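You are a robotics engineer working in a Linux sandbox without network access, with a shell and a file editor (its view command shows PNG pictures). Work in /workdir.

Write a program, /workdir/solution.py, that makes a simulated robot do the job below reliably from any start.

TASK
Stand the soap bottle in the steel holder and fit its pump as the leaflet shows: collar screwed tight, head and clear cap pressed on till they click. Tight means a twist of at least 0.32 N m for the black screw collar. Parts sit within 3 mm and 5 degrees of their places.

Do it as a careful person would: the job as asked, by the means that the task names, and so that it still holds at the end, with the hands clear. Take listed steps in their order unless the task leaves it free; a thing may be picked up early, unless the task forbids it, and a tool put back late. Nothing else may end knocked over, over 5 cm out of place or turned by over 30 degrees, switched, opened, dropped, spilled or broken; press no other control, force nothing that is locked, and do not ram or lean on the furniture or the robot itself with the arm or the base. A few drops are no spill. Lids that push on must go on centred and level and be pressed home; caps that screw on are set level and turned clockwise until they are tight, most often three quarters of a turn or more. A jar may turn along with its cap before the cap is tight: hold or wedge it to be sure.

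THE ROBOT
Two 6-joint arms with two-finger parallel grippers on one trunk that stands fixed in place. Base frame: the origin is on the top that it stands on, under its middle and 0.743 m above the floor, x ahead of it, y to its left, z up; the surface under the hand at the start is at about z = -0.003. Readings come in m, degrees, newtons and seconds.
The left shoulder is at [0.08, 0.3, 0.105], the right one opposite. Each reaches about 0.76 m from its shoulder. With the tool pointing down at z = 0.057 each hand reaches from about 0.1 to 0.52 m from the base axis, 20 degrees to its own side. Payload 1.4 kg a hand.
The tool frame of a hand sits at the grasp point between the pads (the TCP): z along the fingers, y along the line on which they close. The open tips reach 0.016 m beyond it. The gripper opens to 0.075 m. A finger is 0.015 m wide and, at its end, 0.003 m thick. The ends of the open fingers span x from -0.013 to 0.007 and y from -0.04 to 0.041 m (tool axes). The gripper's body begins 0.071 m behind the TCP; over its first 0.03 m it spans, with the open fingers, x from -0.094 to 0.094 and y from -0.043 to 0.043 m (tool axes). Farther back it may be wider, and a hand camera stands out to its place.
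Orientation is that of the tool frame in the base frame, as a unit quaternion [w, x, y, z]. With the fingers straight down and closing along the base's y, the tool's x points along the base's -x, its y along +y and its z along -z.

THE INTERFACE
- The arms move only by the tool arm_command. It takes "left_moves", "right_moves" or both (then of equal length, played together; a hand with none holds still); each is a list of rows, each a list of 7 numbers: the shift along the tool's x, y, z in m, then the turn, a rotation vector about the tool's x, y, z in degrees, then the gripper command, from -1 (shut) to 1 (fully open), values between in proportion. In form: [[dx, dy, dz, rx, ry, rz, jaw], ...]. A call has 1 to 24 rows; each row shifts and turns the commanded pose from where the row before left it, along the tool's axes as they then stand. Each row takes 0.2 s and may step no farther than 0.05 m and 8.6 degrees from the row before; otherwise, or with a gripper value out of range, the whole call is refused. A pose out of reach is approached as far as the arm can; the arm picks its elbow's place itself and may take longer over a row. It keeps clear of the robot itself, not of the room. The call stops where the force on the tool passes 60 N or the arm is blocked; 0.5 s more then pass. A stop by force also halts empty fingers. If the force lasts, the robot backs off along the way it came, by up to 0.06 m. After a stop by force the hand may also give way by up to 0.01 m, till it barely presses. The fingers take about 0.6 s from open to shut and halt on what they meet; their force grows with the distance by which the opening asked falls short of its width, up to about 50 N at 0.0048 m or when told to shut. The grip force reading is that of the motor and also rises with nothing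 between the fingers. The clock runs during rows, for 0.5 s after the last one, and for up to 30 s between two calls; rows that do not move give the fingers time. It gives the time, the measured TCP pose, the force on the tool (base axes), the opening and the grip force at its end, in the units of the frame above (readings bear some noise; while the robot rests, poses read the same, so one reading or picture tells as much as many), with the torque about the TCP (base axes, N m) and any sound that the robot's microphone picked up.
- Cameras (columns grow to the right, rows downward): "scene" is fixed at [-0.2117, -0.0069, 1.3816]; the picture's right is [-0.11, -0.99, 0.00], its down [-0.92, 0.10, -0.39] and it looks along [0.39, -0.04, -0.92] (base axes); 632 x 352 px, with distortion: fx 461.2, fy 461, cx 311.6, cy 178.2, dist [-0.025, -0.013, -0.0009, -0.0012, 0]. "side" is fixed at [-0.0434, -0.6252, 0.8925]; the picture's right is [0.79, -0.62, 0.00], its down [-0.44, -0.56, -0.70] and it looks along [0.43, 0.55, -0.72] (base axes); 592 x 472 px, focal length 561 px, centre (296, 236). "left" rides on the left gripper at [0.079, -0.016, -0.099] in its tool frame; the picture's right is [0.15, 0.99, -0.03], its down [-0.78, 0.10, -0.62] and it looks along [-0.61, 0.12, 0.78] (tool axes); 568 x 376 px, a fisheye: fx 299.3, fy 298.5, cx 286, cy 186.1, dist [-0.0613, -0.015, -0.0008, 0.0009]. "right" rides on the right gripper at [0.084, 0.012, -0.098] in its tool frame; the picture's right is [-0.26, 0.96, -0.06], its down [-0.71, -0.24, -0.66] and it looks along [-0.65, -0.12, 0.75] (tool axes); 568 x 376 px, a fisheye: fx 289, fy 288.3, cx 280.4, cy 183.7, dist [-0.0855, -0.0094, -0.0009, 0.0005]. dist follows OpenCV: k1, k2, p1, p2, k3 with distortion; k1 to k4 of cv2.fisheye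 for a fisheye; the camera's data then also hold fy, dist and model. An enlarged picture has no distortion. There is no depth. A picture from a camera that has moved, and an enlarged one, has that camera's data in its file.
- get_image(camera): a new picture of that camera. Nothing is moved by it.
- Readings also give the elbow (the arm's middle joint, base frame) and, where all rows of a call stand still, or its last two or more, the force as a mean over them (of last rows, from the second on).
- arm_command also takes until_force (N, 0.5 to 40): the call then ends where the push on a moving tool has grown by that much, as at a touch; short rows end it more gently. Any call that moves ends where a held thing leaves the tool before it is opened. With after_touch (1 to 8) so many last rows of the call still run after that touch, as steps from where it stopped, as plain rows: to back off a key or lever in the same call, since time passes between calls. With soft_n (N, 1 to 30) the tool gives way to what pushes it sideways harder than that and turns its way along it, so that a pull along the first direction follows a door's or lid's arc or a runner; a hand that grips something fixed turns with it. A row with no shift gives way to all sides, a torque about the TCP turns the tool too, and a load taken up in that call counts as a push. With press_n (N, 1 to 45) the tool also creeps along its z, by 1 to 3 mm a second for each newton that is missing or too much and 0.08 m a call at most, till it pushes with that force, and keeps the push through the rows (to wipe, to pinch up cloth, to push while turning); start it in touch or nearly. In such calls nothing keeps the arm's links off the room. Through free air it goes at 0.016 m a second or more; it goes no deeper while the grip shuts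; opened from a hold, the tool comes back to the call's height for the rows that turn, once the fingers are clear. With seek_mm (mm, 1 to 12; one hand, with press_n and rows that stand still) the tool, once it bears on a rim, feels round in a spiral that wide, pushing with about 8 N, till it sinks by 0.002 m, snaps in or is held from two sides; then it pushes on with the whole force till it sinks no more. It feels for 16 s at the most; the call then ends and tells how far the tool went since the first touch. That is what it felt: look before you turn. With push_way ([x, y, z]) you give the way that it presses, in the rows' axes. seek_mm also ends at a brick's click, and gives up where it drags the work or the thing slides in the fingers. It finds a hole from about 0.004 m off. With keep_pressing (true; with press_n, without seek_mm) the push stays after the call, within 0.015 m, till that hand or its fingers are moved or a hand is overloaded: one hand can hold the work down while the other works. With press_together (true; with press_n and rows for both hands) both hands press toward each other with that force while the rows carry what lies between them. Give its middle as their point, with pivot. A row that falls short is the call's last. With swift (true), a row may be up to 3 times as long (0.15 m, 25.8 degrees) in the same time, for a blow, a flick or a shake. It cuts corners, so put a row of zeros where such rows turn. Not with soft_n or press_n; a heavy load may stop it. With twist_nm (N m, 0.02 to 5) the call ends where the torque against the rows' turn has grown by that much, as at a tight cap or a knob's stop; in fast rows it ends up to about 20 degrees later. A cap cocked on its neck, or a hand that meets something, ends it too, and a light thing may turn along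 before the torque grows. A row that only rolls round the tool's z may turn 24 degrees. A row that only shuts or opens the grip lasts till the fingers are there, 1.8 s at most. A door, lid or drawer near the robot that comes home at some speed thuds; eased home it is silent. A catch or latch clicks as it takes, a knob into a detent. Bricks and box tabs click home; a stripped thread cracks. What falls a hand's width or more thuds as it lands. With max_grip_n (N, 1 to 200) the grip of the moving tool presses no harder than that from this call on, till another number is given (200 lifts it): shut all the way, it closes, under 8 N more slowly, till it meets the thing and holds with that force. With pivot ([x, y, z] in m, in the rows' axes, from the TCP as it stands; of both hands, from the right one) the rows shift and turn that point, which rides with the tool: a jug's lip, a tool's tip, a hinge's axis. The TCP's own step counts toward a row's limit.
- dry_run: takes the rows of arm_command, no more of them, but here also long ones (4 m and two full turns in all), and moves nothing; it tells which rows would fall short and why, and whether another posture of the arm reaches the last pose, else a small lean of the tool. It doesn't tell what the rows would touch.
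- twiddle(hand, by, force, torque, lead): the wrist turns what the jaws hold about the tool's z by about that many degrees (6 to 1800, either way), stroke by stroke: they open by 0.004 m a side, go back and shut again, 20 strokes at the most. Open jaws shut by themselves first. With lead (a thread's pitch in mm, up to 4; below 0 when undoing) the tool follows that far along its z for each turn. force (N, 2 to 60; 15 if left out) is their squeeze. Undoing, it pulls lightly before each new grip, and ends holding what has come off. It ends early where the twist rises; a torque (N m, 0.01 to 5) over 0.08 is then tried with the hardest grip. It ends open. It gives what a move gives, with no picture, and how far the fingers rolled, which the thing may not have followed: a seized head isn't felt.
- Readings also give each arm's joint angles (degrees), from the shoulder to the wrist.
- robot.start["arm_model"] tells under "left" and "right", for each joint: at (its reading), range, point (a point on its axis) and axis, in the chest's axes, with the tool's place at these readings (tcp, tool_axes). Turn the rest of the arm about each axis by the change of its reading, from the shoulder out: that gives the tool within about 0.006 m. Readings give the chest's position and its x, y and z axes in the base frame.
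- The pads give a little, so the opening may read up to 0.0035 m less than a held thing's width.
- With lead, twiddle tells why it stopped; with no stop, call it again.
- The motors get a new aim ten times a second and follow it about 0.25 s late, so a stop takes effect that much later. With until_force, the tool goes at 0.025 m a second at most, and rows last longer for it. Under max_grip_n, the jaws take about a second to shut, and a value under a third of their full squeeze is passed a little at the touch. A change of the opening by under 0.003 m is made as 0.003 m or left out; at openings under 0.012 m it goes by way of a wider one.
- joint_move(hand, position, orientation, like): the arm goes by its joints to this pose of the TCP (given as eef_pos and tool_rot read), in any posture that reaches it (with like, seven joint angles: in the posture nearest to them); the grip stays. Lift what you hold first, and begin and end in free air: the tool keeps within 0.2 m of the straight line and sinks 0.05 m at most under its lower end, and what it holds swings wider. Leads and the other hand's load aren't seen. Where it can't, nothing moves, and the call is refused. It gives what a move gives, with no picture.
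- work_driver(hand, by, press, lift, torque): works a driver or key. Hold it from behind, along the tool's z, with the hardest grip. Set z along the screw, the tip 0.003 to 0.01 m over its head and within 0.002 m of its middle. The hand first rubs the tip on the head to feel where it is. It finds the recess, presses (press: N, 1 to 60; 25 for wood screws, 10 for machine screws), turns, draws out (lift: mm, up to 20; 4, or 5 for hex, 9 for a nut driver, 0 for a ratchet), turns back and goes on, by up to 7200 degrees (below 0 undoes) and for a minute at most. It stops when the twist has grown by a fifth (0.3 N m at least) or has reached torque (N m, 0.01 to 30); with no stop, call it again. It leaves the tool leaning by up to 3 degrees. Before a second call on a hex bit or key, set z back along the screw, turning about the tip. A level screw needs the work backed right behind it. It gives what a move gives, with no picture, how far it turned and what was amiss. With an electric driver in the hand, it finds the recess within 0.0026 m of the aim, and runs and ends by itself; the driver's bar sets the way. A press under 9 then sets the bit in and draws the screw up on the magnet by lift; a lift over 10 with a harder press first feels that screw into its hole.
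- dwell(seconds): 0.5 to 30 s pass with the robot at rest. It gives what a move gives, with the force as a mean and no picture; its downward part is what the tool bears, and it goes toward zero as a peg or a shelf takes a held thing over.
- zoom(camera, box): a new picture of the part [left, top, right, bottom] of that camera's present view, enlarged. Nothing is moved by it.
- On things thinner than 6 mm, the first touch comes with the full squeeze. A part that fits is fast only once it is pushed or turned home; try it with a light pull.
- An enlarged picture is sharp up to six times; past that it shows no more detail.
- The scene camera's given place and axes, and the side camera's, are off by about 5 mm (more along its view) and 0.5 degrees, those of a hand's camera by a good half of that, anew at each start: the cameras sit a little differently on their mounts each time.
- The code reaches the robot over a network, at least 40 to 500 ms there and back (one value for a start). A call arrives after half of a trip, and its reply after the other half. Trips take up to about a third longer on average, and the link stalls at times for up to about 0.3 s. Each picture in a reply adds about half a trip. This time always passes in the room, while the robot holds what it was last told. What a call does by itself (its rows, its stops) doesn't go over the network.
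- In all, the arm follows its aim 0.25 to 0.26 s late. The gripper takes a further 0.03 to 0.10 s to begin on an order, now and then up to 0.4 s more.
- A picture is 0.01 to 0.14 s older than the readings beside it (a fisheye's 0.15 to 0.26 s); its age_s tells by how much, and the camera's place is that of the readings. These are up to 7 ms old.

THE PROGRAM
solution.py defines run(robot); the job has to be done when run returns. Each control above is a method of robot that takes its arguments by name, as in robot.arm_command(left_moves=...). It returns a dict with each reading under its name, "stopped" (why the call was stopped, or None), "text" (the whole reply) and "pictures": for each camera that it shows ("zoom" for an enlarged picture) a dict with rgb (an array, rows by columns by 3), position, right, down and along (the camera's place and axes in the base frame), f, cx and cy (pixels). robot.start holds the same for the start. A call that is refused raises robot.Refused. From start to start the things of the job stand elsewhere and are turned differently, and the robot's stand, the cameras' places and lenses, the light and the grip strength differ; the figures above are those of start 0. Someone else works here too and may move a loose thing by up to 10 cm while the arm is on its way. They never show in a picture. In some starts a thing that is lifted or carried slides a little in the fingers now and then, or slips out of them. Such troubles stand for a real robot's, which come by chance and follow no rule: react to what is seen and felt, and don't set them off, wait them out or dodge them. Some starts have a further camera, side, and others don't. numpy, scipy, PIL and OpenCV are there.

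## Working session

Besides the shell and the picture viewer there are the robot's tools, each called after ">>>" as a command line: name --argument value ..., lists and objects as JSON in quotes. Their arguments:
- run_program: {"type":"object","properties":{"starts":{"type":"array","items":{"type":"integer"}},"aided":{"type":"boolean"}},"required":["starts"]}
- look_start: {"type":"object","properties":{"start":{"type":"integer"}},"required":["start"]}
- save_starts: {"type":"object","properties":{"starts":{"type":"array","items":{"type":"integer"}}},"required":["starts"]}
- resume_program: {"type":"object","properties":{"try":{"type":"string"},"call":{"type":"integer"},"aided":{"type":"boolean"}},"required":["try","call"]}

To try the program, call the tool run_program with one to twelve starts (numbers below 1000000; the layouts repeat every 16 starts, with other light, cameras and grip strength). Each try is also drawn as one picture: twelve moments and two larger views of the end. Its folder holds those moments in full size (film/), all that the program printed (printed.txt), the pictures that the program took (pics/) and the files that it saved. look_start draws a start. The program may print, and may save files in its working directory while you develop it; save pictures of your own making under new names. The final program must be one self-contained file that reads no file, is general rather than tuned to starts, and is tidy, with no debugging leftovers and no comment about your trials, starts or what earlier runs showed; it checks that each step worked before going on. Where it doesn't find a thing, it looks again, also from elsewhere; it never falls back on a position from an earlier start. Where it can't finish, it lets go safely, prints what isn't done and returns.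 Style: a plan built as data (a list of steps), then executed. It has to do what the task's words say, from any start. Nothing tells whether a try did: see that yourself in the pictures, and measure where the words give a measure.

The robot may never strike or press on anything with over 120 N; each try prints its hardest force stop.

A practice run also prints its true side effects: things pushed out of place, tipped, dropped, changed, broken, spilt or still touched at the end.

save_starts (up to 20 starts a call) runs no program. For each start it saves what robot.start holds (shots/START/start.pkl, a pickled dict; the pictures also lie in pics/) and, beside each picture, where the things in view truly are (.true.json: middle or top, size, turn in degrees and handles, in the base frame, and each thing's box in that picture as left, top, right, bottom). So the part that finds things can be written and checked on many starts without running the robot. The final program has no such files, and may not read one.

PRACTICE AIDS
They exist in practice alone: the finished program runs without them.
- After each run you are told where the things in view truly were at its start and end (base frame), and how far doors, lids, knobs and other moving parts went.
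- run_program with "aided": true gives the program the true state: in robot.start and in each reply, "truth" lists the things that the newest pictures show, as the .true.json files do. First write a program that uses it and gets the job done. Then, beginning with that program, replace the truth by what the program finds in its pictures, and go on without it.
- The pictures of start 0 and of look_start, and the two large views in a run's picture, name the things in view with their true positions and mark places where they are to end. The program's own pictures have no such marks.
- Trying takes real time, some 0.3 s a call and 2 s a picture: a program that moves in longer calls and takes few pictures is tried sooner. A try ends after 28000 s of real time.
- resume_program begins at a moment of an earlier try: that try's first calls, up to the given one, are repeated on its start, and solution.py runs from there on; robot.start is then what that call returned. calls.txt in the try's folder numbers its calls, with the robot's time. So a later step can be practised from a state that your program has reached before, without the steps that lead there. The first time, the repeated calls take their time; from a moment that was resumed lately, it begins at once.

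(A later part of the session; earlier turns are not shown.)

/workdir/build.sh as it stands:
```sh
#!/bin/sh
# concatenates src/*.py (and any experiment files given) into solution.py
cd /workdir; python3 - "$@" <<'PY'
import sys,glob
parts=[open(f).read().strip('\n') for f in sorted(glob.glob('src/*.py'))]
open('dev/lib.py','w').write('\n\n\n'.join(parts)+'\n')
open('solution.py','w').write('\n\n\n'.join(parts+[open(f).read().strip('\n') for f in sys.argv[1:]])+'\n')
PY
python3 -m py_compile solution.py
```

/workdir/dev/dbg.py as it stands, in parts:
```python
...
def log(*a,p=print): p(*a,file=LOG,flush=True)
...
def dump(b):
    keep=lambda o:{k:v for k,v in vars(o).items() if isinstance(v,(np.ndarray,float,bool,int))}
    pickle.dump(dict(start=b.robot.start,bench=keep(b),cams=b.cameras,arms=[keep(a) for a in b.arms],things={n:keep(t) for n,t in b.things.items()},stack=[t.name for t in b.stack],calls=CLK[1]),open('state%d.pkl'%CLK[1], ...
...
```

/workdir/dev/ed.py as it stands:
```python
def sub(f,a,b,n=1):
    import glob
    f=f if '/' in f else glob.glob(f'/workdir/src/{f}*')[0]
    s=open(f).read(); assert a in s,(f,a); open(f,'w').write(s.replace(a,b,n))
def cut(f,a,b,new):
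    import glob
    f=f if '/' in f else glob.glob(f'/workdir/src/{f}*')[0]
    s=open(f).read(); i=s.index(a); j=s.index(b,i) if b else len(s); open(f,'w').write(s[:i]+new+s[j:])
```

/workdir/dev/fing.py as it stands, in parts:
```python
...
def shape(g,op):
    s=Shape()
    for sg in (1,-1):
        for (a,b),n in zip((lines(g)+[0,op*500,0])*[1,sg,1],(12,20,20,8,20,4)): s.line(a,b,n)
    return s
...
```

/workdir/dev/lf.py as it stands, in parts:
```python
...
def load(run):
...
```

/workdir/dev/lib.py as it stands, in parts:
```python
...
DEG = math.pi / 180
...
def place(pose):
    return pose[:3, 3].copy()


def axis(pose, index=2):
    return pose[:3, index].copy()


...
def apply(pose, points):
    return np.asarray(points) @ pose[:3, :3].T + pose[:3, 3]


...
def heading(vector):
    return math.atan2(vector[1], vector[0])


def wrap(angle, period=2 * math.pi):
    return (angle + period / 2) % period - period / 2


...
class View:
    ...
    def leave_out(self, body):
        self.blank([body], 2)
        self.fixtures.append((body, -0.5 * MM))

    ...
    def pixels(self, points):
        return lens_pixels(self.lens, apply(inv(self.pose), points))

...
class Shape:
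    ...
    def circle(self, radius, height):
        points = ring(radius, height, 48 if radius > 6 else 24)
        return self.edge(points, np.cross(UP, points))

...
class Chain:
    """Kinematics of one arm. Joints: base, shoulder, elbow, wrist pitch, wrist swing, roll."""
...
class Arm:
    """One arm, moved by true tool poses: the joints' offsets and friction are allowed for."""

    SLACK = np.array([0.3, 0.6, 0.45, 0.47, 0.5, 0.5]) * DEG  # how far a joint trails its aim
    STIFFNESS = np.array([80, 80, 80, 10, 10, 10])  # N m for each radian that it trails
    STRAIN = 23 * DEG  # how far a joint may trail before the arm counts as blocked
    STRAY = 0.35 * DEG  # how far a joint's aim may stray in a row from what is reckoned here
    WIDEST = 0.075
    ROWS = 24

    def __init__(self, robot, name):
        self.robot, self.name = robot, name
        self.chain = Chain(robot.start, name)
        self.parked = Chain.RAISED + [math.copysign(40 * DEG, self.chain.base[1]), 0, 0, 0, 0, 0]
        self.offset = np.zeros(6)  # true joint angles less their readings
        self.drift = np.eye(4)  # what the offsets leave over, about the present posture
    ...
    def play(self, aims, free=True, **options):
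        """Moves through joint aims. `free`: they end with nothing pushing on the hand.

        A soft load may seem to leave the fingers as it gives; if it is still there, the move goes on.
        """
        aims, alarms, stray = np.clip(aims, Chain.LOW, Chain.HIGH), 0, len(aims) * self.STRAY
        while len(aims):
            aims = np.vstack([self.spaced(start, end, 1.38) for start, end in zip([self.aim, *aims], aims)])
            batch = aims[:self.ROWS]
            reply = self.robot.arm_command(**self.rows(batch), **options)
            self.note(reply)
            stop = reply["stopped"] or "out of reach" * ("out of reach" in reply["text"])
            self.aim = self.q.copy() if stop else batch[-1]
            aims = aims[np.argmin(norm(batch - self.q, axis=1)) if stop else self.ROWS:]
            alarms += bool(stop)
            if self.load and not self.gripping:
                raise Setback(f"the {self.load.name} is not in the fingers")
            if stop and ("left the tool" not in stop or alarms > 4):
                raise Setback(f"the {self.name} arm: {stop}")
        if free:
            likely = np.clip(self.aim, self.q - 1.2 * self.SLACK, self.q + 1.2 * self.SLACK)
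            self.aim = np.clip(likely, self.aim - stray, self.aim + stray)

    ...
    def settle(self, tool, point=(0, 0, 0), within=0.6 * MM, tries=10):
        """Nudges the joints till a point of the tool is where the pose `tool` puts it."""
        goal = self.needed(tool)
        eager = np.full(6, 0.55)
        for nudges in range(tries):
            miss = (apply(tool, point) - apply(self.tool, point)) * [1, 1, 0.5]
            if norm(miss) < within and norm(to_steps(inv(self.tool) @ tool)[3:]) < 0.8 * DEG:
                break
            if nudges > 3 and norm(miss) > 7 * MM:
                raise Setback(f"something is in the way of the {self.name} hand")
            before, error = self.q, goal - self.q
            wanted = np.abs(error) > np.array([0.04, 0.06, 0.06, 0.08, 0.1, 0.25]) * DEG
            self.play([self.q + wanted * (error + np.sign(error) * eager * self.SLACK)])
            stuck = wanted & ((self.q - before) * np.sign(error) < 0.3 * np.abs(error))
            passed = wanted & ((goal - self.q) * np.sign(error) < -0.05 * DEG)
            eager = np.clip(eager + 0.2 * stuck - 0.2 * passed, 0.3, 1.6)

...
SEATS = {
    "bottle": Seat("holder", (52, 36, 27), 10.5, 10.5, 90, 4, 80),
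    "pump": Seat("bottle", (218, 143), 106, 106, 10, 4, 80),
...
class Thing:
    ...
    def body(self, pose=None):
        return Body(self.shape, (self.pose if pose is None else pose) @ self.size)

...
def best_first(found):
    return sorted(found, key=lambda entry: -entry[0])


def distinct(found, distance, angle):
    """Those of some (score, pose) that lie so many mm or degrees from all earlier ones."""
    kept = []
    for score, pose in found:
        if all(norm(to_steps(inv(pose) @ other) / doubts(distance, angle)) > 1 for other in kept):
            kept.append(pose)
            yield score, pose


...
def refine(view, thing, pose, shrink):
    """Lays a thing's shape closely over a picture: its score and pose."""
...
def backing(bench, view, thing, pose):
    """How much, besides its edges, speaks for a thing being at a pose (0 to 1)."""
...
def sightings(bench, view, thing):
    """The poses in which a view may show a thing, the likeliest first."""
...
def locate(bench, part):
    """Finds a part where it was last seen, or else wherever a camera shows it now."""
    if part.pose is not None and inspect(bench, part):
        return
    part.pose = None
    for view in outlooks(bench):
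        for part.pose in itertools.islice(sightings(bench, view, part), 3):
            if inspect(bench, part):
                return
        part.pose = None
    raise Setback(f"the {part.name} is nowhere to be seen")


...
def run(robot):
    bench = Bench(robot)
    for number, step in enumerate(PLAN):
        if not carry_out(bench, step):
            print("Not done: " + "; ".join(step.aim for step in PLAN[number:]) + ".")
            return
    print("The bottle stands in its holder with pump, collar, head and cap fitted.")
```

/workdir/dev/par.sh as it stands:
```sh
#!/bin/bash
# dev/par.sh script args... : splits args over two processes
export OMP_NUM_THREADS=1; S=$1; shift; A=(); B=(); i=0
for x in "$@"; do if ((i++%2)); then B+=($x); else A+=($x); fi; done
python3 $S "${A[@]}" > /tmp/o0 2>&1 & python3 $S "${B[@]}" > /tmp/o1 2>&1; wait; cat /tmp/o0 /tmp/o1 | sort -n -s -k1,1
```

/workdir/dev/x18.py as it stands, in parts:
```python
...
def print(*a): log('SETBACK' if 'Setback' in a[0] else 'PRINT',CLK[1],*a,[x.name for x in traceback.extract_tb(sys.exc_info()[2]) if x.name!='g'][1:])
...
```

View /workdir/v/a.png

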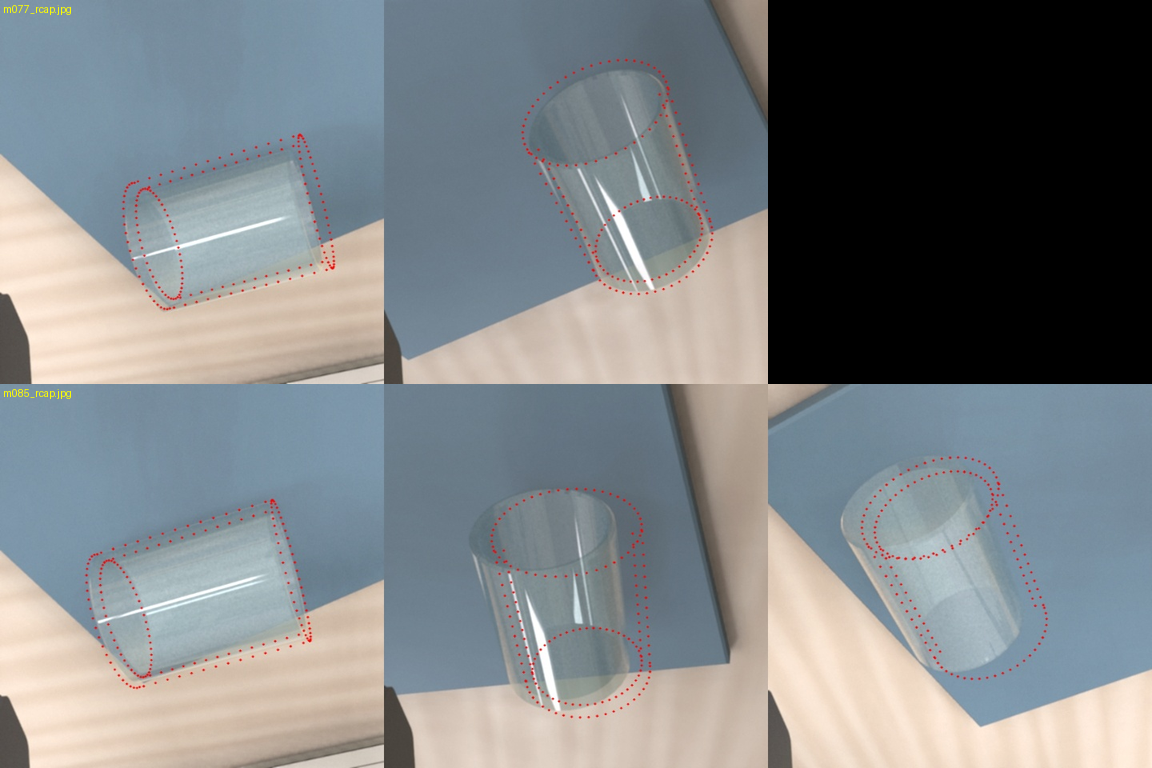

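```bash
cd /workdir; sed -n '8,10p;54,61p' runs/058_start102/log.txt | cut -c1-150; sed -n '/== set_on head/,/== set_on cap/p' runs/058_start102/log.txt | cut -c1-150 | head -12; for s in 97 98 103; do echo "-- $s"; sed -n '/== set_on bottle/,/SETBACK/p' runs/058_start$s/log.txt | sed -n '/watch/,/SETBACK/p' | head -14 | cut -c1-150; done
```

```text
  recog 93 head #3 [0.8  0.82] sup 10.0 True [ 263. -332.   18.] t0 h32
  recog 103 collar #4 [0.65 0.67] sup 8.4 True [ 223. -275.   19.] t0 h17
== set_on bottle [169.3, 103] cpu 77 rss 350
  recog 305 collar #36 [0.65 0.67] sup 8.4 True [ 221. -275.   18.] t0 h19
 plan collar right direct q [ 11. -26.  56.  50. -14.  54.] lean 17
  meas 310 collar #37 sc [0.66]  at [ 220.2 -276.3   14.7] t1 hold [13.5  0.6 52.9]
  meas 312 collar #38 sc [0.67]  at [ 220.8 -275.6   16.2] t1 hold [ 5.8  3.2 25.2]
  meas 314 collar #39 sc [0.64]  at [ 220.  -275.    16.8] t1 hold [-0.4  1.5  6.3]
  gripped 37.0
  meas 322 collar #40 sc [0.72]  at [ 222.  -275.1   71.9] t0 hold [ 0.7 -0.1  8.8]
 watch ('right', array([ 41.,  11., -14.,  75.,  -0.,   5.])) ('left', array([-83., -12.,  23.,  30.,  45., -79.]))
== set_on head [821.6, 639] cpu 166 rss 350
  recog 649 head #60 [0.79 0.75] sup 9.0 True [ 262. -334.   18.] t0 h25
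 plan head right direct q [ -7.  -9.  43.  59. -17. 103.] lean 18
  meas 655 head #61 sc [0.77]  at [ 263.9 -333.5   14.4] t1 hold [16.7 -0.3 54.7]
  meas 657 head #62 sc [0.76]  at [ 263.4 -330.9   14.3] t1 hold [ 7.7 -2.  28.9]
  meas 659 head #63 sc [0.76]  at [ 271.5 -329.5   14.1] t1 hold [4.3 7.9 7.7]
  gripped 19.5
  meas 665 head #64 sc [0.74]  at [ 272.4 -329.9   53.4] t1 hold [0.  0.1 7.4]
 watch ('right', array([ 41.,  12., -17.,  77.,   3.,  -6.])) ('left', array([-86., -11.,  35.,  20.,  47.,  52.]))
  meas 677 head #65 sc [0.75 0.52] [0.51 0.56] side 3.0 z 61.4 tilt 0.2 spin -0.3 P106.38 hold [-0.1  0.1  7.6]
  meas 681 head #66 sc [0.73 0.54] [0.55 0.59] side 0.8 z 57.3 tilt 0.4 spin 0.3 P106.48 hold [-0.4 -0.   7.9]
  meas 684 head #67 sc [0.72 0.57] [0.56 0.6 ] side 0.1 z 57.2 tilt 0.4 spin 0.2 P106.51 hold [-0.6 -0.   8.2]
-- 97
 watch ('left', array([-51.,  40., -37.,  76., -12.,  31.])) ('right', array([ 51., -44.,  53.,  38.,  -9.,  56.]))
  meas 142 bottle #12 sc [0.56 0.71] [0.75 0.73] side 1.5 z 45.9 tilt 1.2 spin 1.8 hold [0.9 0.8 7.4]
  meas 149 bottle #13 sc [0.57 0.51] [0.74 0.79] side 1.8 z 48.9 tilt 0.5 spin -1.2 hold [0.9 0.6 7.4]
  meas 152 bottle #14 sc [0.59 0.58] [0.74 0.81] side 1.7 z 51.1 tilt 0.5 spin -0.9 hold [1.1 0.4 7. ]
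  meas 161 bottle #15 sc [0.56 0.66] [0.78 0.81] side 1.9 z 36.9 tilt 0.6 spin 1.6 hold [1.3 0.9 6.9]
  meas 169 bottle #16 sc [0.57 0.61] [0.79 0.82] side 1.1 z 38.2 tilt 0.4 spin -2.2 hold [0.7 0.3 7.5]
  meas 177 bottle #17 sc [0.57 0.68] [0.78 0.82] side 2.0 z 35.0 tilt 0.6 spin 1.9 hold [1.5 0.8 6.8]
  meas 185 bottle #18 sc [0.52 0.58] [0.78 0.81] side 1.2 z 34.4 tilt 0.3 spin 1.5 hold [1.7 1.2 6.7]
  meas 193 bottle #19 sc [0.57 0.58] [0.79 0.82] side 2.9 z 37.2 tilt 0.8 spin -3.5 hold [0.8 0.4 7.2]
SETBACK 193 Setback in the step 'stand the bottle in the holder': the bottle can't be lined up. ['set_on', 'line_up']
 watch ('left', array([-53.,  43., -43.,  83.,  14., -59.])) ('right', array([  -1.,   10.,   12.,   81.,   42., -102.]))
  meas 251 bottle #27 sc [0.55 0.56] [0.77 0.59] side 1.7 z 49.0 tilt 0.6 spin 0.7 hold [-0.9  0.5  9.6]
  meas 258 bottle #28 sc [0.56 0.52] [0.77 0.72] side 1.8 z 52.8 tilt 0.8 spin -0.2 hold [-0.2  0.4  8.8]
  meas 266 bottle #29 sc [0.56 0.59] [0.81 0.77] side 1.1 z 36.5 tilt 0.2 spin -0.1 hold [-0.   0.4  8.7]
-- 98
 watch ('left', array([-46.,  32., -25.,  72.,  -6.,  25.])) ('right', array([ 52., -34.,  50.,  27.,  -5.,  48.]))
  meas 142 bottle #10 sc [0.51 0.69] [0.76 0.8 ] side 1.1 z 56.5 tilt 0.8 spin 1.1 hold [0.6 1.2 8.1]
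  meas 146 bottle #11 sc [0.51 0.68] [0.77 0.8 ] side 0.8 z 54.3 tilt 0.9 spin 1.1 hold [1.1 1.5 7.6]
  meas 152 bottle #12 sc [0.47 0.68] [0.78 0.83] side 1.2 z 36.5 tilt 0.8 spin 0.9 hold [1.3 1.8 7.5]
  meas 160 bottle #13 sc [0.48 0.62] [0.79 0.82] side 0.2 z 36.7 tilt 0.4 spin 0.7 hold [1.6 1.9 7.3]
  meas 169 bottle #14 sc [0.46 0.58] [0.79 0.77] side 2.1 z 31.4 tilt 1.1 spin 0.9 hold [1.8 2.2 7. ]
  meas 178 bottle #15 sc [0.44 0.55] [0.79 0.8 ] side 2.4 z 31.7 tilt 0.7 spin 0.9 hold [2.2 2.2 6.8]
  meas 187 bottle #16 sc [0.46 0.43] [0.78 0.79] side 2.7 z 31.5 tilt 0.8 spin -0.2 hold [2.2 2.2 6.9]
  meas 196 bottle #17 sc [0.5  0.55] [0.78 0.81] side 3.4 z 31.4 tilt 1.8 spin -3.3 hold [1.2 1.7 6.9]
  meas 205 bottle #18 sc [0.46 0.67] [0.77 0.79] side 3.7 z 31.0 tilt 2.4 spin 1.3 hold [1.4 1.7 7.1]
SETBACK 205 Setback in the step 'stand the bottle in the holder': the bottle can't be lined up. ['set_on', 'line_up']
 watch ('left', array([-45.,  33., -26.,  77.,  11., -62.])) ('right', array([ 12.,  17.,   2.,  75.,  44., -53.]))
  meas 261 bottle #26 sc [0.47 0.67] [0.74 0.77] side 0.2 z 54.0 tilt 1.7 spin -0.7 hold [0.2 0.8 6.8]
  meas 265 bottle #27 sc [0.5  0.65] [0.78 0.77] side 1.1 z 53.4 tilt 0.5 spin -0.3 hold [-0.1  0.8  7.2]
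-- 103
 watch ('left', array([-56.,  59., -73.,  79.,   2.,  -3.])) ('right', array([-13., -14.,  33.,  67.,  44., -40.]))
  meas 134 bottle #10 sc [0.58 0.65] [0.8  0.79] side 2.9 z 57.2 tilt 0.5 spin 0.8 hold [1.7 1.  8. ]
  meas 143 bottle #11 sc [0.55 0.57] [0.8 0.8] side 0.8 z 49.4 tilt 0.4 spin 0.7 hold [2.1 1.2 7.5]
  meas 151 bottle #12 sc [0.55 0.61] [0.79 0.78] side 1.8 z 54.5 tilt 0.7 spin 0.5 hold [2.  1.3 7.7]
  meas 160 bottle #13 sc [0.51 0.61] [0.82 0.77] side 1.3 z 28.8 tilt 0.7 spin 0.8 hold [2.2 0.6 7.5]
  meas 169 bottle #14 sc [0.5 0.6] [0.83 0.79] side 1.2 z 34.2 tilt 0.3 spin 0.8 hold [2.4 0.6 7.2]
  meas 177 bottle #15 sc [0.52 0.59] [0.81 0.8 ] side 1.6 z 39.2 tilt 0.4 spin 0.8 hold [2.8 0.6 7. ]
  meas 186 bottle #16 sc [0.49 0.56] [0.82 0.78] side 0.8 z 42.1 tilt 0.4 spin 0.5 hold [3.3 0.8 6.5]
  meas 195 bottle #17 sc [0.5  0.54] [0.82 0.73] side 2.0 z 32.3 tilt 0.4 spin 0.0 hold [3.  0.9 6.8]
  meas 204 bottle #18 sc [0.52 0.52] [0.82 0.78] side 2.9 z 32.2 tilt 1.0 spin 0.2 hold [3.3 1.1 6.5]
  meas 213 bottle #19 sc [0.52 0.52] [0.82 0.79] side 2.8 z 32.3 tilt 0.9 spin -0.0 hold [3.3 1.1 6.5]
  meas 222 bottle #20 sc [0.51 0.52] [0.81 0.79] side 2.8 z 32.3 tilt 0.7 spin -0.1 hold [3.4 1.1 6.4]
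  meas 231 bottle #21 sc [0.51 0.51] [0.82 0.79] side 2.8 z 32.2 tilt 0.8 spin -0.0 hold [3.4 1.1 6.5]
  meas 240 bottle #22 sc [0.51 0.52] [0.82 0.77] side 3.2 z 32.2 tilt 0.9 spin -0.0 hold [3.3 1.2 6.5]
```

```bash
cd /workdir && cat > dev/lu.py <<'E'
import sys,glob,re,numpy as np,collections
for r in sys.argv[1:]:
    S=collections.defaultdict(list);N=collections.defaultdict(list)
    for f in glob.glob('runs/%s_*/log.txt'%r):
        for blk in re.split(r'== |SETBACK',open(f).read()):
            if not blk.startswith('set_on'): continue
            p=blk.split()[1];M=np.array(re.findall(r'meas (\d+) .*side (\S+) z (\S+) tilt (\S+) spin (\S+)',blk.split('  push')[0]),float)
            if len(M)>1: N[p].append(len(M));S[p]+=list(np.c_[M[1:],np.diff(M[:,0])][M[1:,2]>{'bottle':32.5}.get(p,-99)])
    print(r,*['%s n%.1f side %.1f/%.1f sp %.1f c%.1f |'%(p,np.mean(N[p]),*np.percentile(np.array(S[p])[:,1],[50,90]),np.percentile(np.abs(S[p])[:,4],90),np.mean(np.array(S[p])[:,5])) for p in ('bottle','pump','collar','head','cap')])
E
python3 dev/lu.py 051 053 058; grep -h "meas.*bottle.*side\|watch" runs/053_start81/log.txt | sed -n 1,10p | cut -c1-130;  sed -n 1,14p runs/058_start95/log.txt | cut -c1-200
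```

```text
051 bottle n3.8 side 1.1/2.1 sp 1.0 c6.6 | pump n3.9 side 1.1/2.4 sp 0.0 c7.3 | collar n3.3 side 0.8/1.8 sp 0.0 c5.3 | head n3.2 side 0.9/2.1 sp 0.6 c6.8 | cap n5.6 side 1.0/2.0 sp 0.0 c6.7 |
053 bottle n3.3 side 1.2/1.7 sp 0.7 c6.8 | pump n4.4 side 0.9/2.1 sp 0.0 c6.4 | collar n3.0 side 0.8/1.8 sp 0.0 c6.2 | head n3.3 side 0.8/1.7 sp 0.6 c5.2 | cap n5.4 side 0.8/1.6 sp 0.0 c6.5 |
058 bottle n7.2 side 1.1/1.9 sp 2.2 c6.9 | pump n3.9 side 1.0/2.6 sp 0.0 c6.8 | collar n2.8 side 0.8/1.6 sp 0.0 c5.7 | head n3.3 side 0.8/1.6 sp 0.3 c5.6 | cap n5.3 side 1.0/1.9 sp 0.0 c6.8 |
 watch ('left', array([-50.,  39., -37.,  75., -11.,  30.])) ('right', array([ 26., -42.,  49.,  44.,  18.,  28.]))
  meas 140 bottle #10 sc [0.59 0.59] [0.79 0.78] side 0.7 z 52.9 tilt 0.5 spin 0.5 hold [1.3 0.6 8.5]
  meas 149 bottle #11 sc [0.6 0.6] [0.78 0.83] side 1.7 z 34.8 tilt 0.4 spin -0.2 hold [1.3 0.5 8.6]
  meas 157 bottle #12 sc [0.58 0.62] [0.79 0.84] side 0.6 z 35.9 tilt 0.1 spin -0.0 hold [1.4 0.4 8.5]
  meas 161 bottle #13 sc [0.59 0.56] [0.82 0.85] side 0.6 z 10.5 tilt 0.2 spin -0.2 hold [1.5 0.5 8.3]
  meas 169 bottle #14 sc [0.66 0.59] [0.82 0.84] side 0.1 z 10.3 tilt 0.1 spin -0.1 hold [18.6 -1.6 52.8]
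 watch ('left', array([-51.,  26., -45.,  75.,  -4.,   1.])) ('right', array([-7.,  5., 29., 62., 74., -1.]))
 watch ('right', array([ 39.,  16., -19.,  78.,   0.,  -1.])) ('left', array([-76.,  -8.,  22.,  34.,  43., -82.]))
 watch ('right', array([ 40.,  16., -22.,  80.,  -6.,  19.])) ('left', array([-16.,   9.,  23.,  25., -74., -37.]))
 watch ('right', array([ 39., -22.,  28.,  25.,  -1.,   3.])) ('left', array([-16.,   7.,  18.,  34., -74., -36.]))
 planview scene 25
survey [14.6, 25] ? ? ? ? ? ? ? ? ?
survey [14.6, 25] ? ? ? ? ? ? ? ? ?
 planview scene 78
calib 12 [0.75 0.72 0.  ] [0.59 0.81 0.46] least 0.6542154300327578
SETBACK 78 Setback in the step 'measure the arms by their cameras': the board isn't where it seemed to be. ['calibrate', 'adjust']
 stood down 82
 planview scene 101
survey [114.7, 101] ? ? ? ? ? ? ? ? ?
 planview scene 161
calib 13 [0.8  0.71 0.36] [0.59 0.8  0.46] least 0.6323551392925422
SETBACK 161 Setback in the step 'measure the arms by their cameras': the board isn't where it seemed to be. ['calibrate', 'adjust']
 stood down 165
 planview scene 184
```

```bash
cd /workdir && for r in 058 053 051; do for d in runs/${r}_*; do echo -n "${d:14}: "; sed -n '/== set_on bottle/,/  push/p' $d/log.txt | grep "meas.*side" | head -9 | sed -E 's/.*side (\S+) z (\S+) tilt \S+ spin (\S+).*/\1,\2,\3/' | tr '\n' ' '; echo; done; done | cut -c1-160 | head -24; sed -n '/== set_on pump/,/  push/p' runs/058_start97/log.txt | grep "meas.*side\|watch" | cut -c1-130; sed -n 186,193p runs/058_start97/calls.txt | cut -c1-260
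```

```text
100: 1.7,56.5,1.0 1.0,54.1,-1.6 0.3,51.4,-0.8 1.0,34.9,1.3 0.2,28.0,0.8 
101: 0.9,57.0,0.6 0.9,52.4,1.5 1.2,35.3,-0.2 0.7,36.5,0.0 0.5,25.4,0.1 
102: 1.7,52.0,-2.3 1.0,54.1,-1.8 1.7,52.8,-2.3 1.4,52.4,-2.2 0.8,50.6,-2.2 1.3,55.5,5.3 4.5,34.4,3.4 0.9,38.8,2.2 2.0,39.0,0.3 
103: 2.9,57.2,0.8 0.8,49.4,0.7 1.8,54.5,0.5 1.3,28.8,0.8 1.2,34.2,0.8 1.6,39.2,0.8 0.8,42.1,0.5 2.0,32.3,0.0 2.9,32.2,0.2 
94: 3.1,57.0,0.6 1.8,48.7,-0.3 0.8,51.1,-0.0 0.8,37.4,-0.1 1.3,25.7,0.5 0.7,26.1,0.3 
95: 1.9,53.9,0.8 1.5,36.5,0.1 0.8,34.3,0.1 1.3,25.3,0.3 1.0,29.0,0.3 
96: 0.5,55.1,-0.1 0.4,50.6,-0.0 1.2,36.2,0.4 0.8,35.4,0.1 0.9,26.5,0.0 
97: 1.5,45.9,1.8 1.8,48.9,-1.2 1.7,51.1,-0.9 1.9,36.9,1.6 1.1,38.2,-2.2 2.0,35.0,1.9 1.2,34.4,1.5 2.9,37.2,-3.5 1.7,49.0,0.7 
98: 1.1,56.5,1.1 0.8,54.3,1.1 1.2,36.5,0.9 0.2,36.7,0.7 2.1,31.4,0.9 2.4,31.7,0.9 2.7,31.5,-0.2 3.4,31.4,-3.3 3.7,31.0,1.3 
99: 2.5,50.6,2.6 0.7,50.7,-1.7 0.9,51.0,-0.6 1.3,36.0,-0.1 1.1,36.1,-0.2 1.0,35.0,-0.0 1.1,36.4,0.0 1.2,38.5,0.1 0.1,24.7,0.1 
72: 1.1,50.6,0.2 1.7,33.6,0.6 1.6,36.2,-0.2 1.2,34.5,-0.5 0.8,35.3,0.1 
73: 2.4,43.2,-0.5 1.1,49.9,0.2 0.9,34.1,0.1 
74: 6.0,46.6,0.7 1.7,49.0,0.3 1.3,50.3,0.0 0.8,35.4,-0.0 
75: 1.6,50.1,-0.1 0.5,37.0,0.1 
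76: 2.8,55.4,-1.0 1.2,51.5,-0.1 1.3,36.6,0.3 0.6,35.1,0.2 
78: 4.1,52.0,-0.0 1.3,51.4,0.2 0.4,37.6,0.2 
79: 0.8,54.5,1.1 2.0,53.5,-0.7 2.4,41.5,0.9 0.1,35.8,0.4 
81: 0.7,52.9,0.5 1.7,34.8,-0.2 0.6,35.9,-0.0 
82: 1.1,54.3,-0.1 0.6,35.5,-0.1 
88: 3.8,51.7,-0.1 1.3,52.5,-0.4 0.7,36.7,-0.7 
45: 4.0,50.7,0.1 1.1,49.3,-0.1 0.9,50.4,-0.0 1.9,37.5,0.1 2.1,36.7,0.0 1.2,36.5,0.1 0.3,35.6,-0.2 
53: 0.9,54.7,-0.4 2.2,52.4,-0.3 1.0,36.4,0.2 0.3,36.4,-0.0 
57: 4.9,33.6,-0.3 2.6,50.7,0.4 1.2,36.5,0.0 0.9,34.9,-0.4 
58: 5.6,52.2,-0.3 1.3,52.8,0.1 0.6,34.2,0.2 
 watch ('left', array([-51.,  25., -40.,  71.,  -3.,   1.])) ('right', array([  2.,  -6.,  25.,  61.,  58., -28.]))
  meas 334 pump #40 sc [0.6  0.45] [0.64 0.67] side 4.2 z 218.7 tilt 0.2 spin -0.0 hold [0.6 0.3 7.7]
  meas 342 pump #41 sc [0.59 0.43] [0.63 0.7 ] side 0.7 z 216.8 tilt 0.2 spin -0.0 hold [0.9 0.2 7.2]
  meas 350 pump #42 sc [0.65 0.49] [0.63 0.67] side 1.0 z 141.4 tilt 0.3 spin -0.0 hold [0.9 0.2 7.4]
186 274.6 s arm_command
187 275.4 s arm_command
188 276.2 s arm_command
189 277.0 s arm_command
190 277.7 s arm_command
191 278.5 s arm_command
192 278.6 s zoom
193 278.6 s zoom
```

```bash
cd /workdir && python3 - <<'E'
import sys; sys.path.insert(0,'dev')
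from ed import *
sub('55','''        aims, alarms, stray = np.clip(aims, Chain.LOW, Chain.HIGH), 0, len(aims) * self.STRAY
''','''        aims, alarms = np.clip(aims, Chain.LOW, Chain.HIGH), 0
''')
sub('55','''            likely = np.clip(self.aim, self.q - 1.2 * self.SLACK, self.q + 1.2 * self.SLACK)
            self.aim = np.clip(likely, self.aim - stray, self.aim + stray)''','''            self.aim = self.q + np.clip(self.aim - self.q, -1.2 * self.SLACK, 1.2 * self.SLACK)''')
sub('55','''    STRAY = 0.35 * DEG  # how far a joint's aim may stray in a row from what is reckoned here
''','')
sub('55','nudges > 3 and','nudges > 1 and')
sub('60','(52, 36, 27), 10.5','(52, 36), 10.5')
E
cat src/75_survey.py; sed -n '20,200p' src/80_calib.py; grep "^calib" runs/058_start95/log.txt; cat dev/lf.py
```

```text
# ---------------------------------------------------------------- finding the things

FIELD = np.array([[-0.05, -0.56], [0.70, 0.48]])  # the corners of the part of the table that is searched
LANDMARKS = ("holder", "rack", "board")


def plan_view(robot, name, camera, scale=1500):
    """The table as a fixed camera sees it, pieced together and redrawn as a plan."""
    whole = robot.get_image(camera=name)["pictures"][name]
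    xs, ys = (np.arange(far - 2 / scale, near, -5 / scale) for near, far in FIELD.T)
    points = apply(inv(camera), np.dstack([*np.meshgrid(xs, ys, indexing="ij"), np.outer(xs, 0 * ys)]))

    def redrawn(picture):
        fine = cv2.resize(np.float32(lens_pixels(picture, points)), None, fx=5, fy=5)
        height, width, _ = picture["rgb"].shape
        return sample(picture["rgb"], fine), cv2.inRange(fine, (0, 0), (width - 1, height - 1)) > 0
    pixels, size = lens_pixels(whole, points), np.array(whole["rgb"].shape[1::-1])
    tile = size * whole["f"] / (scale * norm(place(camera) - [*FIELD.mean(axis=0), 0]))
    low, high = (np.clip(bound(pixels, axis=(0, 1)), 0, size) for bound in (np.min, np.max))
    counts = np.ceil((high - low) / tile / 0.97).astype(int)
    rough, covered = redrawn(whole)
    plan = rough.copy()
    for corner in itertools.product(*map(np.linspace, low, np.maximum(high - tile, low), counts)):
        box = np.r_[corner, np.minimum(corner + tile, size)]
        if np.all((pixels > box[:2]) & (pixels < box[2:]), axis=2).sum() > 80:
            part, inside = redrawn(robot.zoom(camera=name, box=box.tolist())["pictures"]["zoom"])
            gain = np.median(rough[inside] / (part[inside] + 0.5), axis=0)
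            plan[inside] = np.minimum(gain * part[inside], 255)
    return level_view(plan, place(camera), scale, covered)


def level_view(plan, eye, scale, shown):
    """A plan of the table as the view of a camera that looks straight down."""
    plan[~shown] = np.median(plan[shown], axis=0)
    cy, cx = (FIELD[1] - eye[:2]) * scale
    view = View({"rgb": plan, "f": scale * eye[2], "cx": cx, "cy": cy},
                at(eye, turn_z(-90 * DEG) @ turn_x(math.pi)))
    view.open = cv2.erode(np.float32(shown), None, iterations=6)
    return view


def outlooks(bench):
    """Views of the table from one place after another, for as long as more are wanted."""
    def cleared(view):
        view.blank([bench.stand, *(body for arm in bench.arms for body in arm.bodies(arm.q, arm.opening))], 5)
        for thing in bench.resting():
            view.leave_out(thing.body())
        return view
    for name, camera in bench.cameras.items():
        bench.park(*bench.arms)
        yield cleared(plan_view(bench.robot, name, camera))
    for spot in block((0.38, 0.14), (-0.3, -0.01, 0.28), [bench.table]):
        arm = bench.nearest_first(spot)[0]
        bench.park(bench.other(arm))
        if bench.look_from(arm, spot, (0.36, 0.42), slanted(arm.bearing(spot), 70 * DEG)):
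            yield cleared(arm.view(spot, 0.2))


def pump_in_post(bench, view, pose):
    """The score and pose of the pump in the post of a rack that stands at a pose."""
    post = apply(bench.things["rack"].body(pose).frame, POST * MM)
    return refine(view, bench.things["pump"], shift(*post), 3)


def likeness(tone, other):
    """How alike two colours are (0 to 1); their hues count for more than their lightness."""
    apart = np.subtract(tone, other)
    return 1 / (1 + (apart.mean() / 0.35) ** 2 + (apart.std() / 0.06) ** 2)


def first_panel(view, leaflet, pose):
    """How sure it is that a pose is that of the leaflet's corner: its lines don't go on to the left,
    bold numerals head the panels, and the paper's colour ends there."""
    def patch(xs, ys):
        return apply(pose @ LEAFLET_FACE, block(xs, ys, (0,)) * MM)
    signs = [1 - refine(view, leaflet, pose @ shift(-0.1), 4)[0] / 0.65]
    for left in (6, 105):
        tones = sample(view.smooth, [view.pixels(patch(range(left, left + 28), range(100, 138)))])
        signs.append(np.ptp(np.percentile(tones.mean(axis=2), (5, 50))) / 0.6)
    paper = view.tone(patch(range(10, 170, 5), range(10, 130, 5)))
    beside = patch(range(-70, -10, 5), (2, 5)), patch(range(20, 100, 5), (-30, -12))
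    return min(signs) * (1.7 - 1.4 * max(likeness(view.tone(points), paper) for points in beside))


def backing(bench, view, thing, pose):
    """How much, besides its edges, speaks for a thing being at a pose (0 to 1)."""
    if thing.name == "rack":
        return pump_in_post(bench, view, pose)[0]
    if thing.name == "leaflet":
        return first_panel(view, thing, pose)
    frame, points = thing.body(pose).frame, thing.shape.points
    tone = view.tone(apply(frame, 0.6 * points + 0.4 * points.mean(axis=0)))
    return likeness(tone - view.ground_tone, thing.colour)


def sightings(bench, view, thing):
    """The poses in which a view may show a thing, the likeliest first."""
    if thing.name == "pump" and bench.things["rack"].pose is not None:
        score, pose = pump_in_post(bench, view, bench.things["rack"].pose)
        if score > 0.42:
            yield pose
    others = [other.body() for other in bench.resting([thing])]

    def possible(pose):
        return (all(shape.gaps(apply(inv(frame), [thing.middle(pose)]))[0] > 0 for shape, frame in others)
                and any(norm(place(pose) - arm.chain.base) < 0.575 for arm in bench.arms)
                and all(norm(place(pose) - point) > 0.03 for point in thing.not_at))
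    step = max(0.12 * view.pose[2, 3], 0.05)
    spots = block(*(np.arange(near + step / 2, far, step) for near, far in FIELD.T), [bench.table])
    found = [(0.7 * score + 0.3 * backing(bench, view, thing, pose), pose) for score, pose
             in search(view, thing, spots[view.holds(view.pixels(spots))], 0.55 * step, possible)]
    yield from (pose for score, pose in best_first(found) if score > 0.3)


def survey(bench):
    """Looks for all things, from one outlook after another till leaflet and landmarks are found."""
    def missing(*names):
        return [name for name in names if bench.things[name].pose is None]
    for view in outlooks(bench) if missing(*LANDMARKS) else ():
        for thing in map(bench.things.get, missing(*bench.things)):
            thing.pose = next(sightings(bench, view, thing), None)
            if thing.pose is not None:
                view.leave_out(thing.body())
        if not missing("leaflet", *LANDMARKS):
            break
    for name in missing(*LANDMARKS):
        raise Setback(f"the {name} is nowhere to be seen")

def calibrate(bench):
    """Looks at holder and boards from several sides and works out the joints' offsets, the
    table's height and the parts' size."""
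    survey(bench)
    marks = [bench.things[name] for name in LANDMARKS]
    shots = []
    for arm in bench.arms:
        near, far = sorted(marks[1:], key=lambda mark: norm(place(mark.pose) - arm.chain.base))
        fingers = []
        bench.park(bench.other(arm))
        for mark, swing, descent, distance in (
                (near, -50, 50, 0.25), (near, 50, 50, 0.3), (marks[0], 60, 45, 0.24), (far, 0, 30, 0.34),
                (marks[0], 0, 25, 0.36), (marks[0], 0, 50, 0.22), (marks[0], -60, 45, 0.27)):
            point = apply(mark.pose, [0, 0, 0.03])
            sight = slanted(arm.bearing(point) + swing * DEG, descent * DEG)
            if bench.look_from(arm, point, (distance, distance + 0.07), sight):
                shots.append((arm, arm.q, bench.view(arm, point, 0.13, marks), point))
                if len(fingers) < 3:
                    fingers.append(arm.view(apply(arm.tool, [0, 0, -0.015]), 0.065))
        if len(fingers) < 3:
            raise Setback(f"the {arm.name} hand gets too few views of holder and boards")
        find_mount(arm, fingers)
    bench.park(*bench.arms)
    overview = plan_view(bench.robot, "scene", bench.cameras["scene"])
    overview.fixtures = [(thing.body(), 1.5 * MM) for thing in bench.resting(marks)]
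    correction = adjust(bench, marks, shots, overview)
    bench.cameras["scene"] = correction @ bench.cameras["scene"]
    for thing in bench.resting(marks):
        pose = correction @ thing.pose
        ray = thing.middle(pose) - place(bench.cameras["scene"])
        if thing.name == "pump" and thing.tilt < 45 * DEG:
            sink = pose[2, 3] - bench.table - POST[2] * MM * bench.scale
        else:
            sink = thing.heights(pose)[0] - bench.ground(thing.middle(pose))[2]
        thing.pose = shift(*-ray * sink / ray[2]) @ pose
    for name in GRIPS:
        bench.things[name].size = scaled(bench.scale)


def adjust(bench, marks, shots, overview):
    """Fits joint offsets, table height, size and landmarks to all shots at once.

    Gives the correction for the camera of the overview.
    """
    flat = [at([*place(mark.pose)[:2], 0], turn_z(heading(axis(mark.pose, 0)))) for mark in marks]
    spreads = [[1.5 * DEG] * 12, [0.01, 0.025, 0.025, 0.025], [0.012, 0.012, 2 * DEG] * len(marks),
               doubts(8, 0.5), doubts(1.2, 0.25) * len(shots)]
    cuts = np.cumsum([len(spread) for spread in spreads])[:-1]

    def arrange(values):
        offsets, (table, grown, *sides), moves, scene, errors = np.split(values, cuts)
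        bench.table, bench.scale = table, 1 + grown
        for arm, offset in zip(bench.arms, offsets.reshape(2, 6)):
            arm.offset = offset
        for mark, pose, (x, y, yaw) in zip(marks, flat, moves.reshape(-1, 3)):
            mark.pose = shift(x, y, table) @ pose @ turn_z(yaw)
            mark.size = np.diag([*np.add(sides, 1), 1, 1]) if mark.name == "board" else scaled(1 + grown)
        cameras = [about(point, from_steps(error)) @ arm.tool_at(q) @ arm.mount
                   for (arm, q, _, point), error in zip(shots, errors.reshape(-1, 6))]
        return [*cameras, overview.pose @ from_steps(scene)], [mark.body() for mark in marks]
    start = [np.zeros(cuts[-1])]
    bodies = [mark.body(pose) for mark, pose in zip(marks, flat)]
    for arm, q, view, point in shots:
        view.pose = arm.chain.tool(q) @ arm.mount
        start.append(resect(view, bodies, point, 15, 3).values)
    match = fit([view for _, _, view, _ in shots] + [overview], arrange, np.concatenate(spreads),
                (12, 8, 6, 4, 3, 2), np.concatenate(start))
    cameras, _ = arrange(match.values)
    for mark, scores in zip(marks, np.sort(match.scores[:-1].T)):
        if scores[-2] < 0.42:
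            mark.not_at.append(place(mark.pose))
            mark.pose = None
            raise Setback(f"the {mark.name} isn't where it seemed to be")
    return cameras[-1] @ inv(overview.pose)
calib 12 [0.75 0.72 0.  ] [0.59 0.81 0.46] least 0.6542154300327578
calib 13 [0.8  0.71 0.36] [0.59 0.8  0.46] least 0.6323551392925422
calib 14 [0.76 0.7  0.24] [0.6  0.79 0.43] least 0.4713162490048908
calib 13 [0.79 0.7  0.34] [0.58 0.78 0.68] least 0.548959245680126
calib 14 [0.79 0.7  0.37] [0.58 0.8  0.43] least 0.40549847693460306
calib 15 [0.79 0.72 0.72] [0.56 0.79 0.33] least 0.6308864542315228
"""offline leaflet search on saved plans"""
import sys,time,os,glob,pickle; sys.path.insert(0,'dev')
from lib import *
import lib
np.set_printoptions(precision=2,suppress=True,linewidth=190)
def load(run):
    st=sorted(glob.glob(run+'/state*.pkl'),key=os.path.getmtime);pl=sorted(glob.glob(run+'/plan*.jpg'),key=lambda f:int(f.split('plan')[-1][:-4]))
    d=pickle.load(open(st[0],'rb'))
    class R: start=d['start']
    b=Bench(R)
    for a in b.arms: a.q=a.parked.copy()
    L=R.start['pictures']['scene'];rgb=cv2.imread(pl[0])[...,::-1];H,W=rgb.shape[:2]
    xs,ys=(np.arange(far,near,-1/1500) for near,far in FIELD.T)
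    px=lens_pixels(L,apply(inv(camera_pose(L)),np.dstack([*np.meshgrid(xs,ys,indexing='ij'),np.outer(xs,0*ys)])))
    v=level_view(rgb.copy(),place(camera_pose(L)),1500,np.all((px>0)&(px<np.array(L['rgb'].shape[1::-1])-1),axis=2))
    lib.plan_view=lambda *a:v
    return b,next(outlooks(b)),d
if __name__=='__main__':
  for run in sys.argv[1:]:
    b,v,d=load(run) if '/' in run else __import__('sv').load(int(run))[1:];t=b.things['leaflet']
    step = max(0.12 * v.pose[2, 3], 0.05)
    spots = block(*(np.arange(near + step / 2, far, step) for near, far in FIELD.T), [b.table])
    f=search(v,t,spots[v.holds(v.pixels(spots))],.55*step,lambda pose:any(norm(place(pose) - arm.chain.base) < 0.575 for arm in b.arms))
    f=best_first([(.7*s+.3*backing(b,v,t,p),s,backing(b,v,t,p),p) for s,p in f]);g=[x for x in f if norm(place(x[3]-f[0][3]))>.04]
    print(run,*['| %.2f %.2f %.2f %s'%(*x[:3],(place(x[3])*1000)[:2].astype(int)) for x in [f[0],*g[:2]]],flush=True)
```

```bash
cd /workdir && ./build.sh && cat > dev/bd.py <<'E'
import sys; sys.path.insert(0,'dev')
from lf import *
def go(run,draw=False):
    b,v,d=load(run);T=d['things']['board']['pose']
    for n in('leaflet','holder','rack'): t=b.things[n];t.pose=d['things'][n].get('pose');t.pose is None or v.leave_out(t.body())
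    t=b.things['board'];S=lib.search;F=[]
    lib.search=lambda *a:F.extend(S(*a)) or F
    list(sightings(b,v,t));lib.search=S
    F=best_first([(.7*s+.3*backing(b,v,t,p),s,backing(b,v,t,p),p) for s,p in F])
    print(run[5:],'true %.2f'%refine(v,t,T,3)[0],*['| %.2f %.2f %.2f d%d a%d'%(*x[:3],norm(place(x[3]-T)[:2])*1000,wrap(heading(axis(inv(T)@x[3],0)),math.pi)/DEG) for x in F[:3]],np.diag(d['things']['board']['size'])[:2],flush=True)
    if draw:
        im=v.rgb.copy()
        for p,c in [(T,(0,255,0)),(F[0][3],(255,0,0))]:
            for u in v.pixels(apply(t.body(p).frame,t.shape.points)): cv2.circle(im,tuple(u.astype(int)),1,c,-1)
        cv2.imwrite('v/a.png',(im*(.5+.5*v.open[...,None]))[250:1000,850:,::-1])
if __name__=='__main__':
    for r in sys.argv[1:]: go(r,len(sys.argv)==2)
E
python3 dev/bd.py runs/058_start95
```

```text
058_start95 true 0.32 | 0.69 0.65 0.77 d447 a38 | 0.49 0.39 0.72 d441 a39 | 0.38 0.45 0.22 d659 a32 [1.03 0.97][ WARN:0@2.508] global loadsave.cpp:1063 imwrite_ Unsupported depth image for selected encoder is fallbacked to CV_8U.
```

View /workdir/v/a.png

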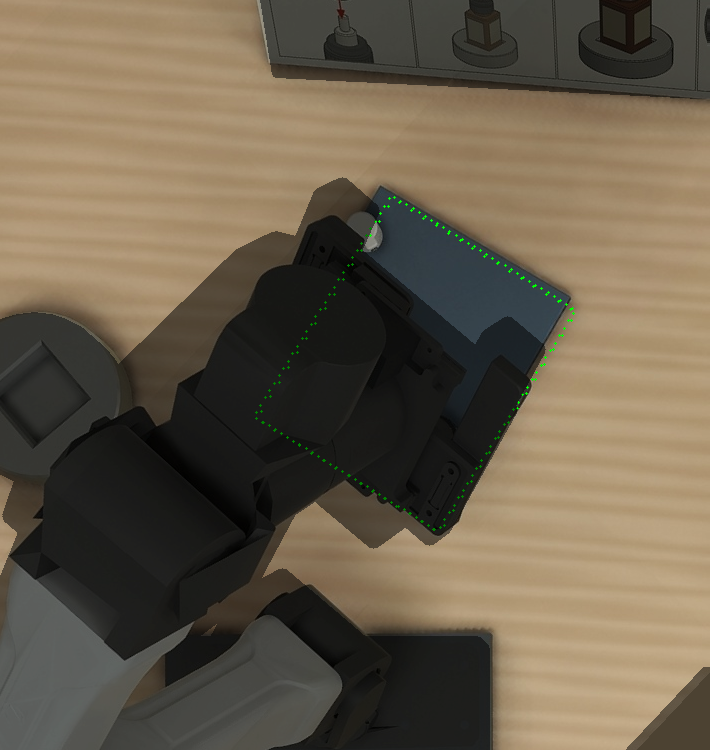

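```bash
cd /workdir; cat > dev/sc.py <<'E'
import glob,pickle,numpy as np
np.set_printoptions(precision=2,suppress=True)
C={}
for d in glob.glob('runs/*_start*'):
    s=glob.glob(d+'/state*.pkl');k=int(d.split('start')[-1])
    if s and k not in C: P=pickle.load(open(s[0],'rb'))['start']['pictures'];C[k]=(np.array(P['scene']['position']),'side' in P)
for d in glob.glob('shots/*/start.pkl'):
    P=pickle.load(open(d,'rb'))['pictures'];C[int(d.split('/')[1])]=(np.array(P['scene']['position']),'side' in P)
pickle.dump(C,open('data/scenecams.pkl','wb'))
A=np.array([c for c,_ in C.values()]);print(len(A),np.percentile(A,[0,5,25,50,75,95,100],axis=0),C[95]);m=np.median(A,0)
print([(k,c) for k,(c,_) in C.items() if np.linalg.norm(c-m)>.3])
E
python3 dev/sc.py
```

```text
71 [[-0.26 -0.58  1.  ]
 [-0.21 -0.32  1.02]
 [-0.06 -0.08  1.07]
 [ 0.03  0.01  1.1 ]
 [ 0.18  0.06  1.23]
 [ 0.39  0.17  1.43]
 [ 0.52  0.22  1.49]] (array([-0.06, -0.58,  1.4 ]), True)
[(97, array([-0.26, -0.1 ,  1.42])), (50, array([0.36, 0.01, 1.11])), (79, array([0.42, 0.05, 1.12])), (3, array([-0.16,  0.17,  1.31])), (45, array([ 0.06, -0.34,  1.04])), (59, array([0.39, 0.08, 1.11])), (0, array([-0.21, -0.01,  1.38])), (88, array([-0.2 ,  0.01,  1.4 ])), (84, array([0.28, 0.11, 1.44])), (83, array([0.32, 0.11, 1.05])), (63, array([ 0.27, -0.4 ,  1.48])), (74, array([-0.21,  0.16,  1.35])), (95, array([-0.06, -0.58,  1.4 ])), (90, array([-0.19,  0.15,  1.36])), (91, array([0.52, 0.03, 1.1 ])), (75, array([0.38, 0.04, 1.12])), (35, array([-0.11,  0.22,  1.32])), (96, array([-0.21,  0.04,  1.38])), (61, array([-0.19, -0.29,  1.37])), (54, array([0.38, 0.22, 1.06])), (8, array([-0.19, -0.  ,  1.4 ])), (5, array([-0.25,  0.04,  1.39])), (2, array([-0.2 , -0.12,  1.37])), (11, array([ 0.25, -0.24,  1.48])), (13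, array([ 0.39, -0.14,  1.08])), (15, array([ 0.23, -0.35,  1.49])), (16, array([-0.15,  0.  ,  1.41]))]
```

```bash
cd /workdir && python3 - <<'E'
import sys; sys.path.insert(0,'dev')
from ed import *
sub('75','''    """The poses in which a view may show a thing, the likeliest first."""''','''    """The scores and poses with which a view may show a thing, the likeliest first."""''')
sub('75','''            yield pose
    others''','''            yield score, pose
    others''')
sub('75','yield from (pose for score, pose in best_first(found) if score > 0.3)','yield from (entry for entry in best_first(found) if entry[0] > 0.3)')
sub('82','for part.pose in itertools.islice(','for _, part.pose in itertools.islice(')
E
./build.sh; cat > dev/lm.py <<'E'
import sys; sys.path.insert(0,'dev')
from lf import *
for run in sys.argv[1:]:
    b,v,d=load(run);o=[]
    for n in('leaflet','holder','rack','board'):
        t=b.things[n];s,t.pose=next(sightings(b,v,t),(0,None));T=d['things'][n].get('pose')
        if t.pose is not None: v.leave_out(t.body())
        o.append('%.2f%s'%(s,'' if s and T is not None and norm(place(T-t.pose)[:2])<.03 else 'X'))
    print(run[14:],*o,flush=True)
E
timeout 570 dev/par.sh dev/lm.py runs/05[1378]_start* | paste - - - -
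```

```text
45 0.69 0.82 0.69 0.74	53 0.70 0.82 0.71 0.82	57 0.66 0.71 0.78 0.65	58 0.73 0.72 0.74 0.85
60 0.62 0.82 0.66 0.76	61 0.67 0.81 0.69 0.69	63 0.74 0.82 0.67 0.75	64 0.66 0.79 0.64 0.89
67 0.80 0.80 0.71 0.83	72 0.66 0.55 0.76 0.89	72 0.66 0.58 0.76 0.90	73 0.77 0.68 0.77 0.60
74 0.73 0.67 0.78 0.78	75 0.72 0.66 0.69 0.90	76 0.70 0.82 0.67 0.83	78 0.66 0.48 0.69 0.74
79 0.64 0.68 0.71 0.91	81 0.79 0.72 0.72 0.68	82 0.64 0.63 0.66 0.87	83 0.68 0.75 0.72 0.91
84 0.74 0.71 0.80 0.91	85 0.68 0.88 0.72 0.84	86 0.68 0.81 0.70 0.90	87 0.70 0.63 0.74 0.84
88 0.75 0.75 0.81 0.83	89 0.66 0.71 0.74 0.67	90 0.76 0.57 0.74 0.74	91 0.68 0.71 0.74 0.85
92 0.69 0.68 0.67 0.88	93 0.63 0.74 0.65 0.76	94 0.70 0.60 0.70 0.83	95 0.68 0.59 0.68 0.38X
96 0.68 0.72 0.70 0.87	97 0.72 0.78 0.73 0.69	98 0.68 0.66 0.64 0.80	99 0.66 0.58 0.74 0.83
100 0.76 0.70 0.79 0.88	101 0.72 0.74 0.67 0.81	102 0.64 0.77 0.65 0.79	103 0.72 0.50 0.74 0.77
```

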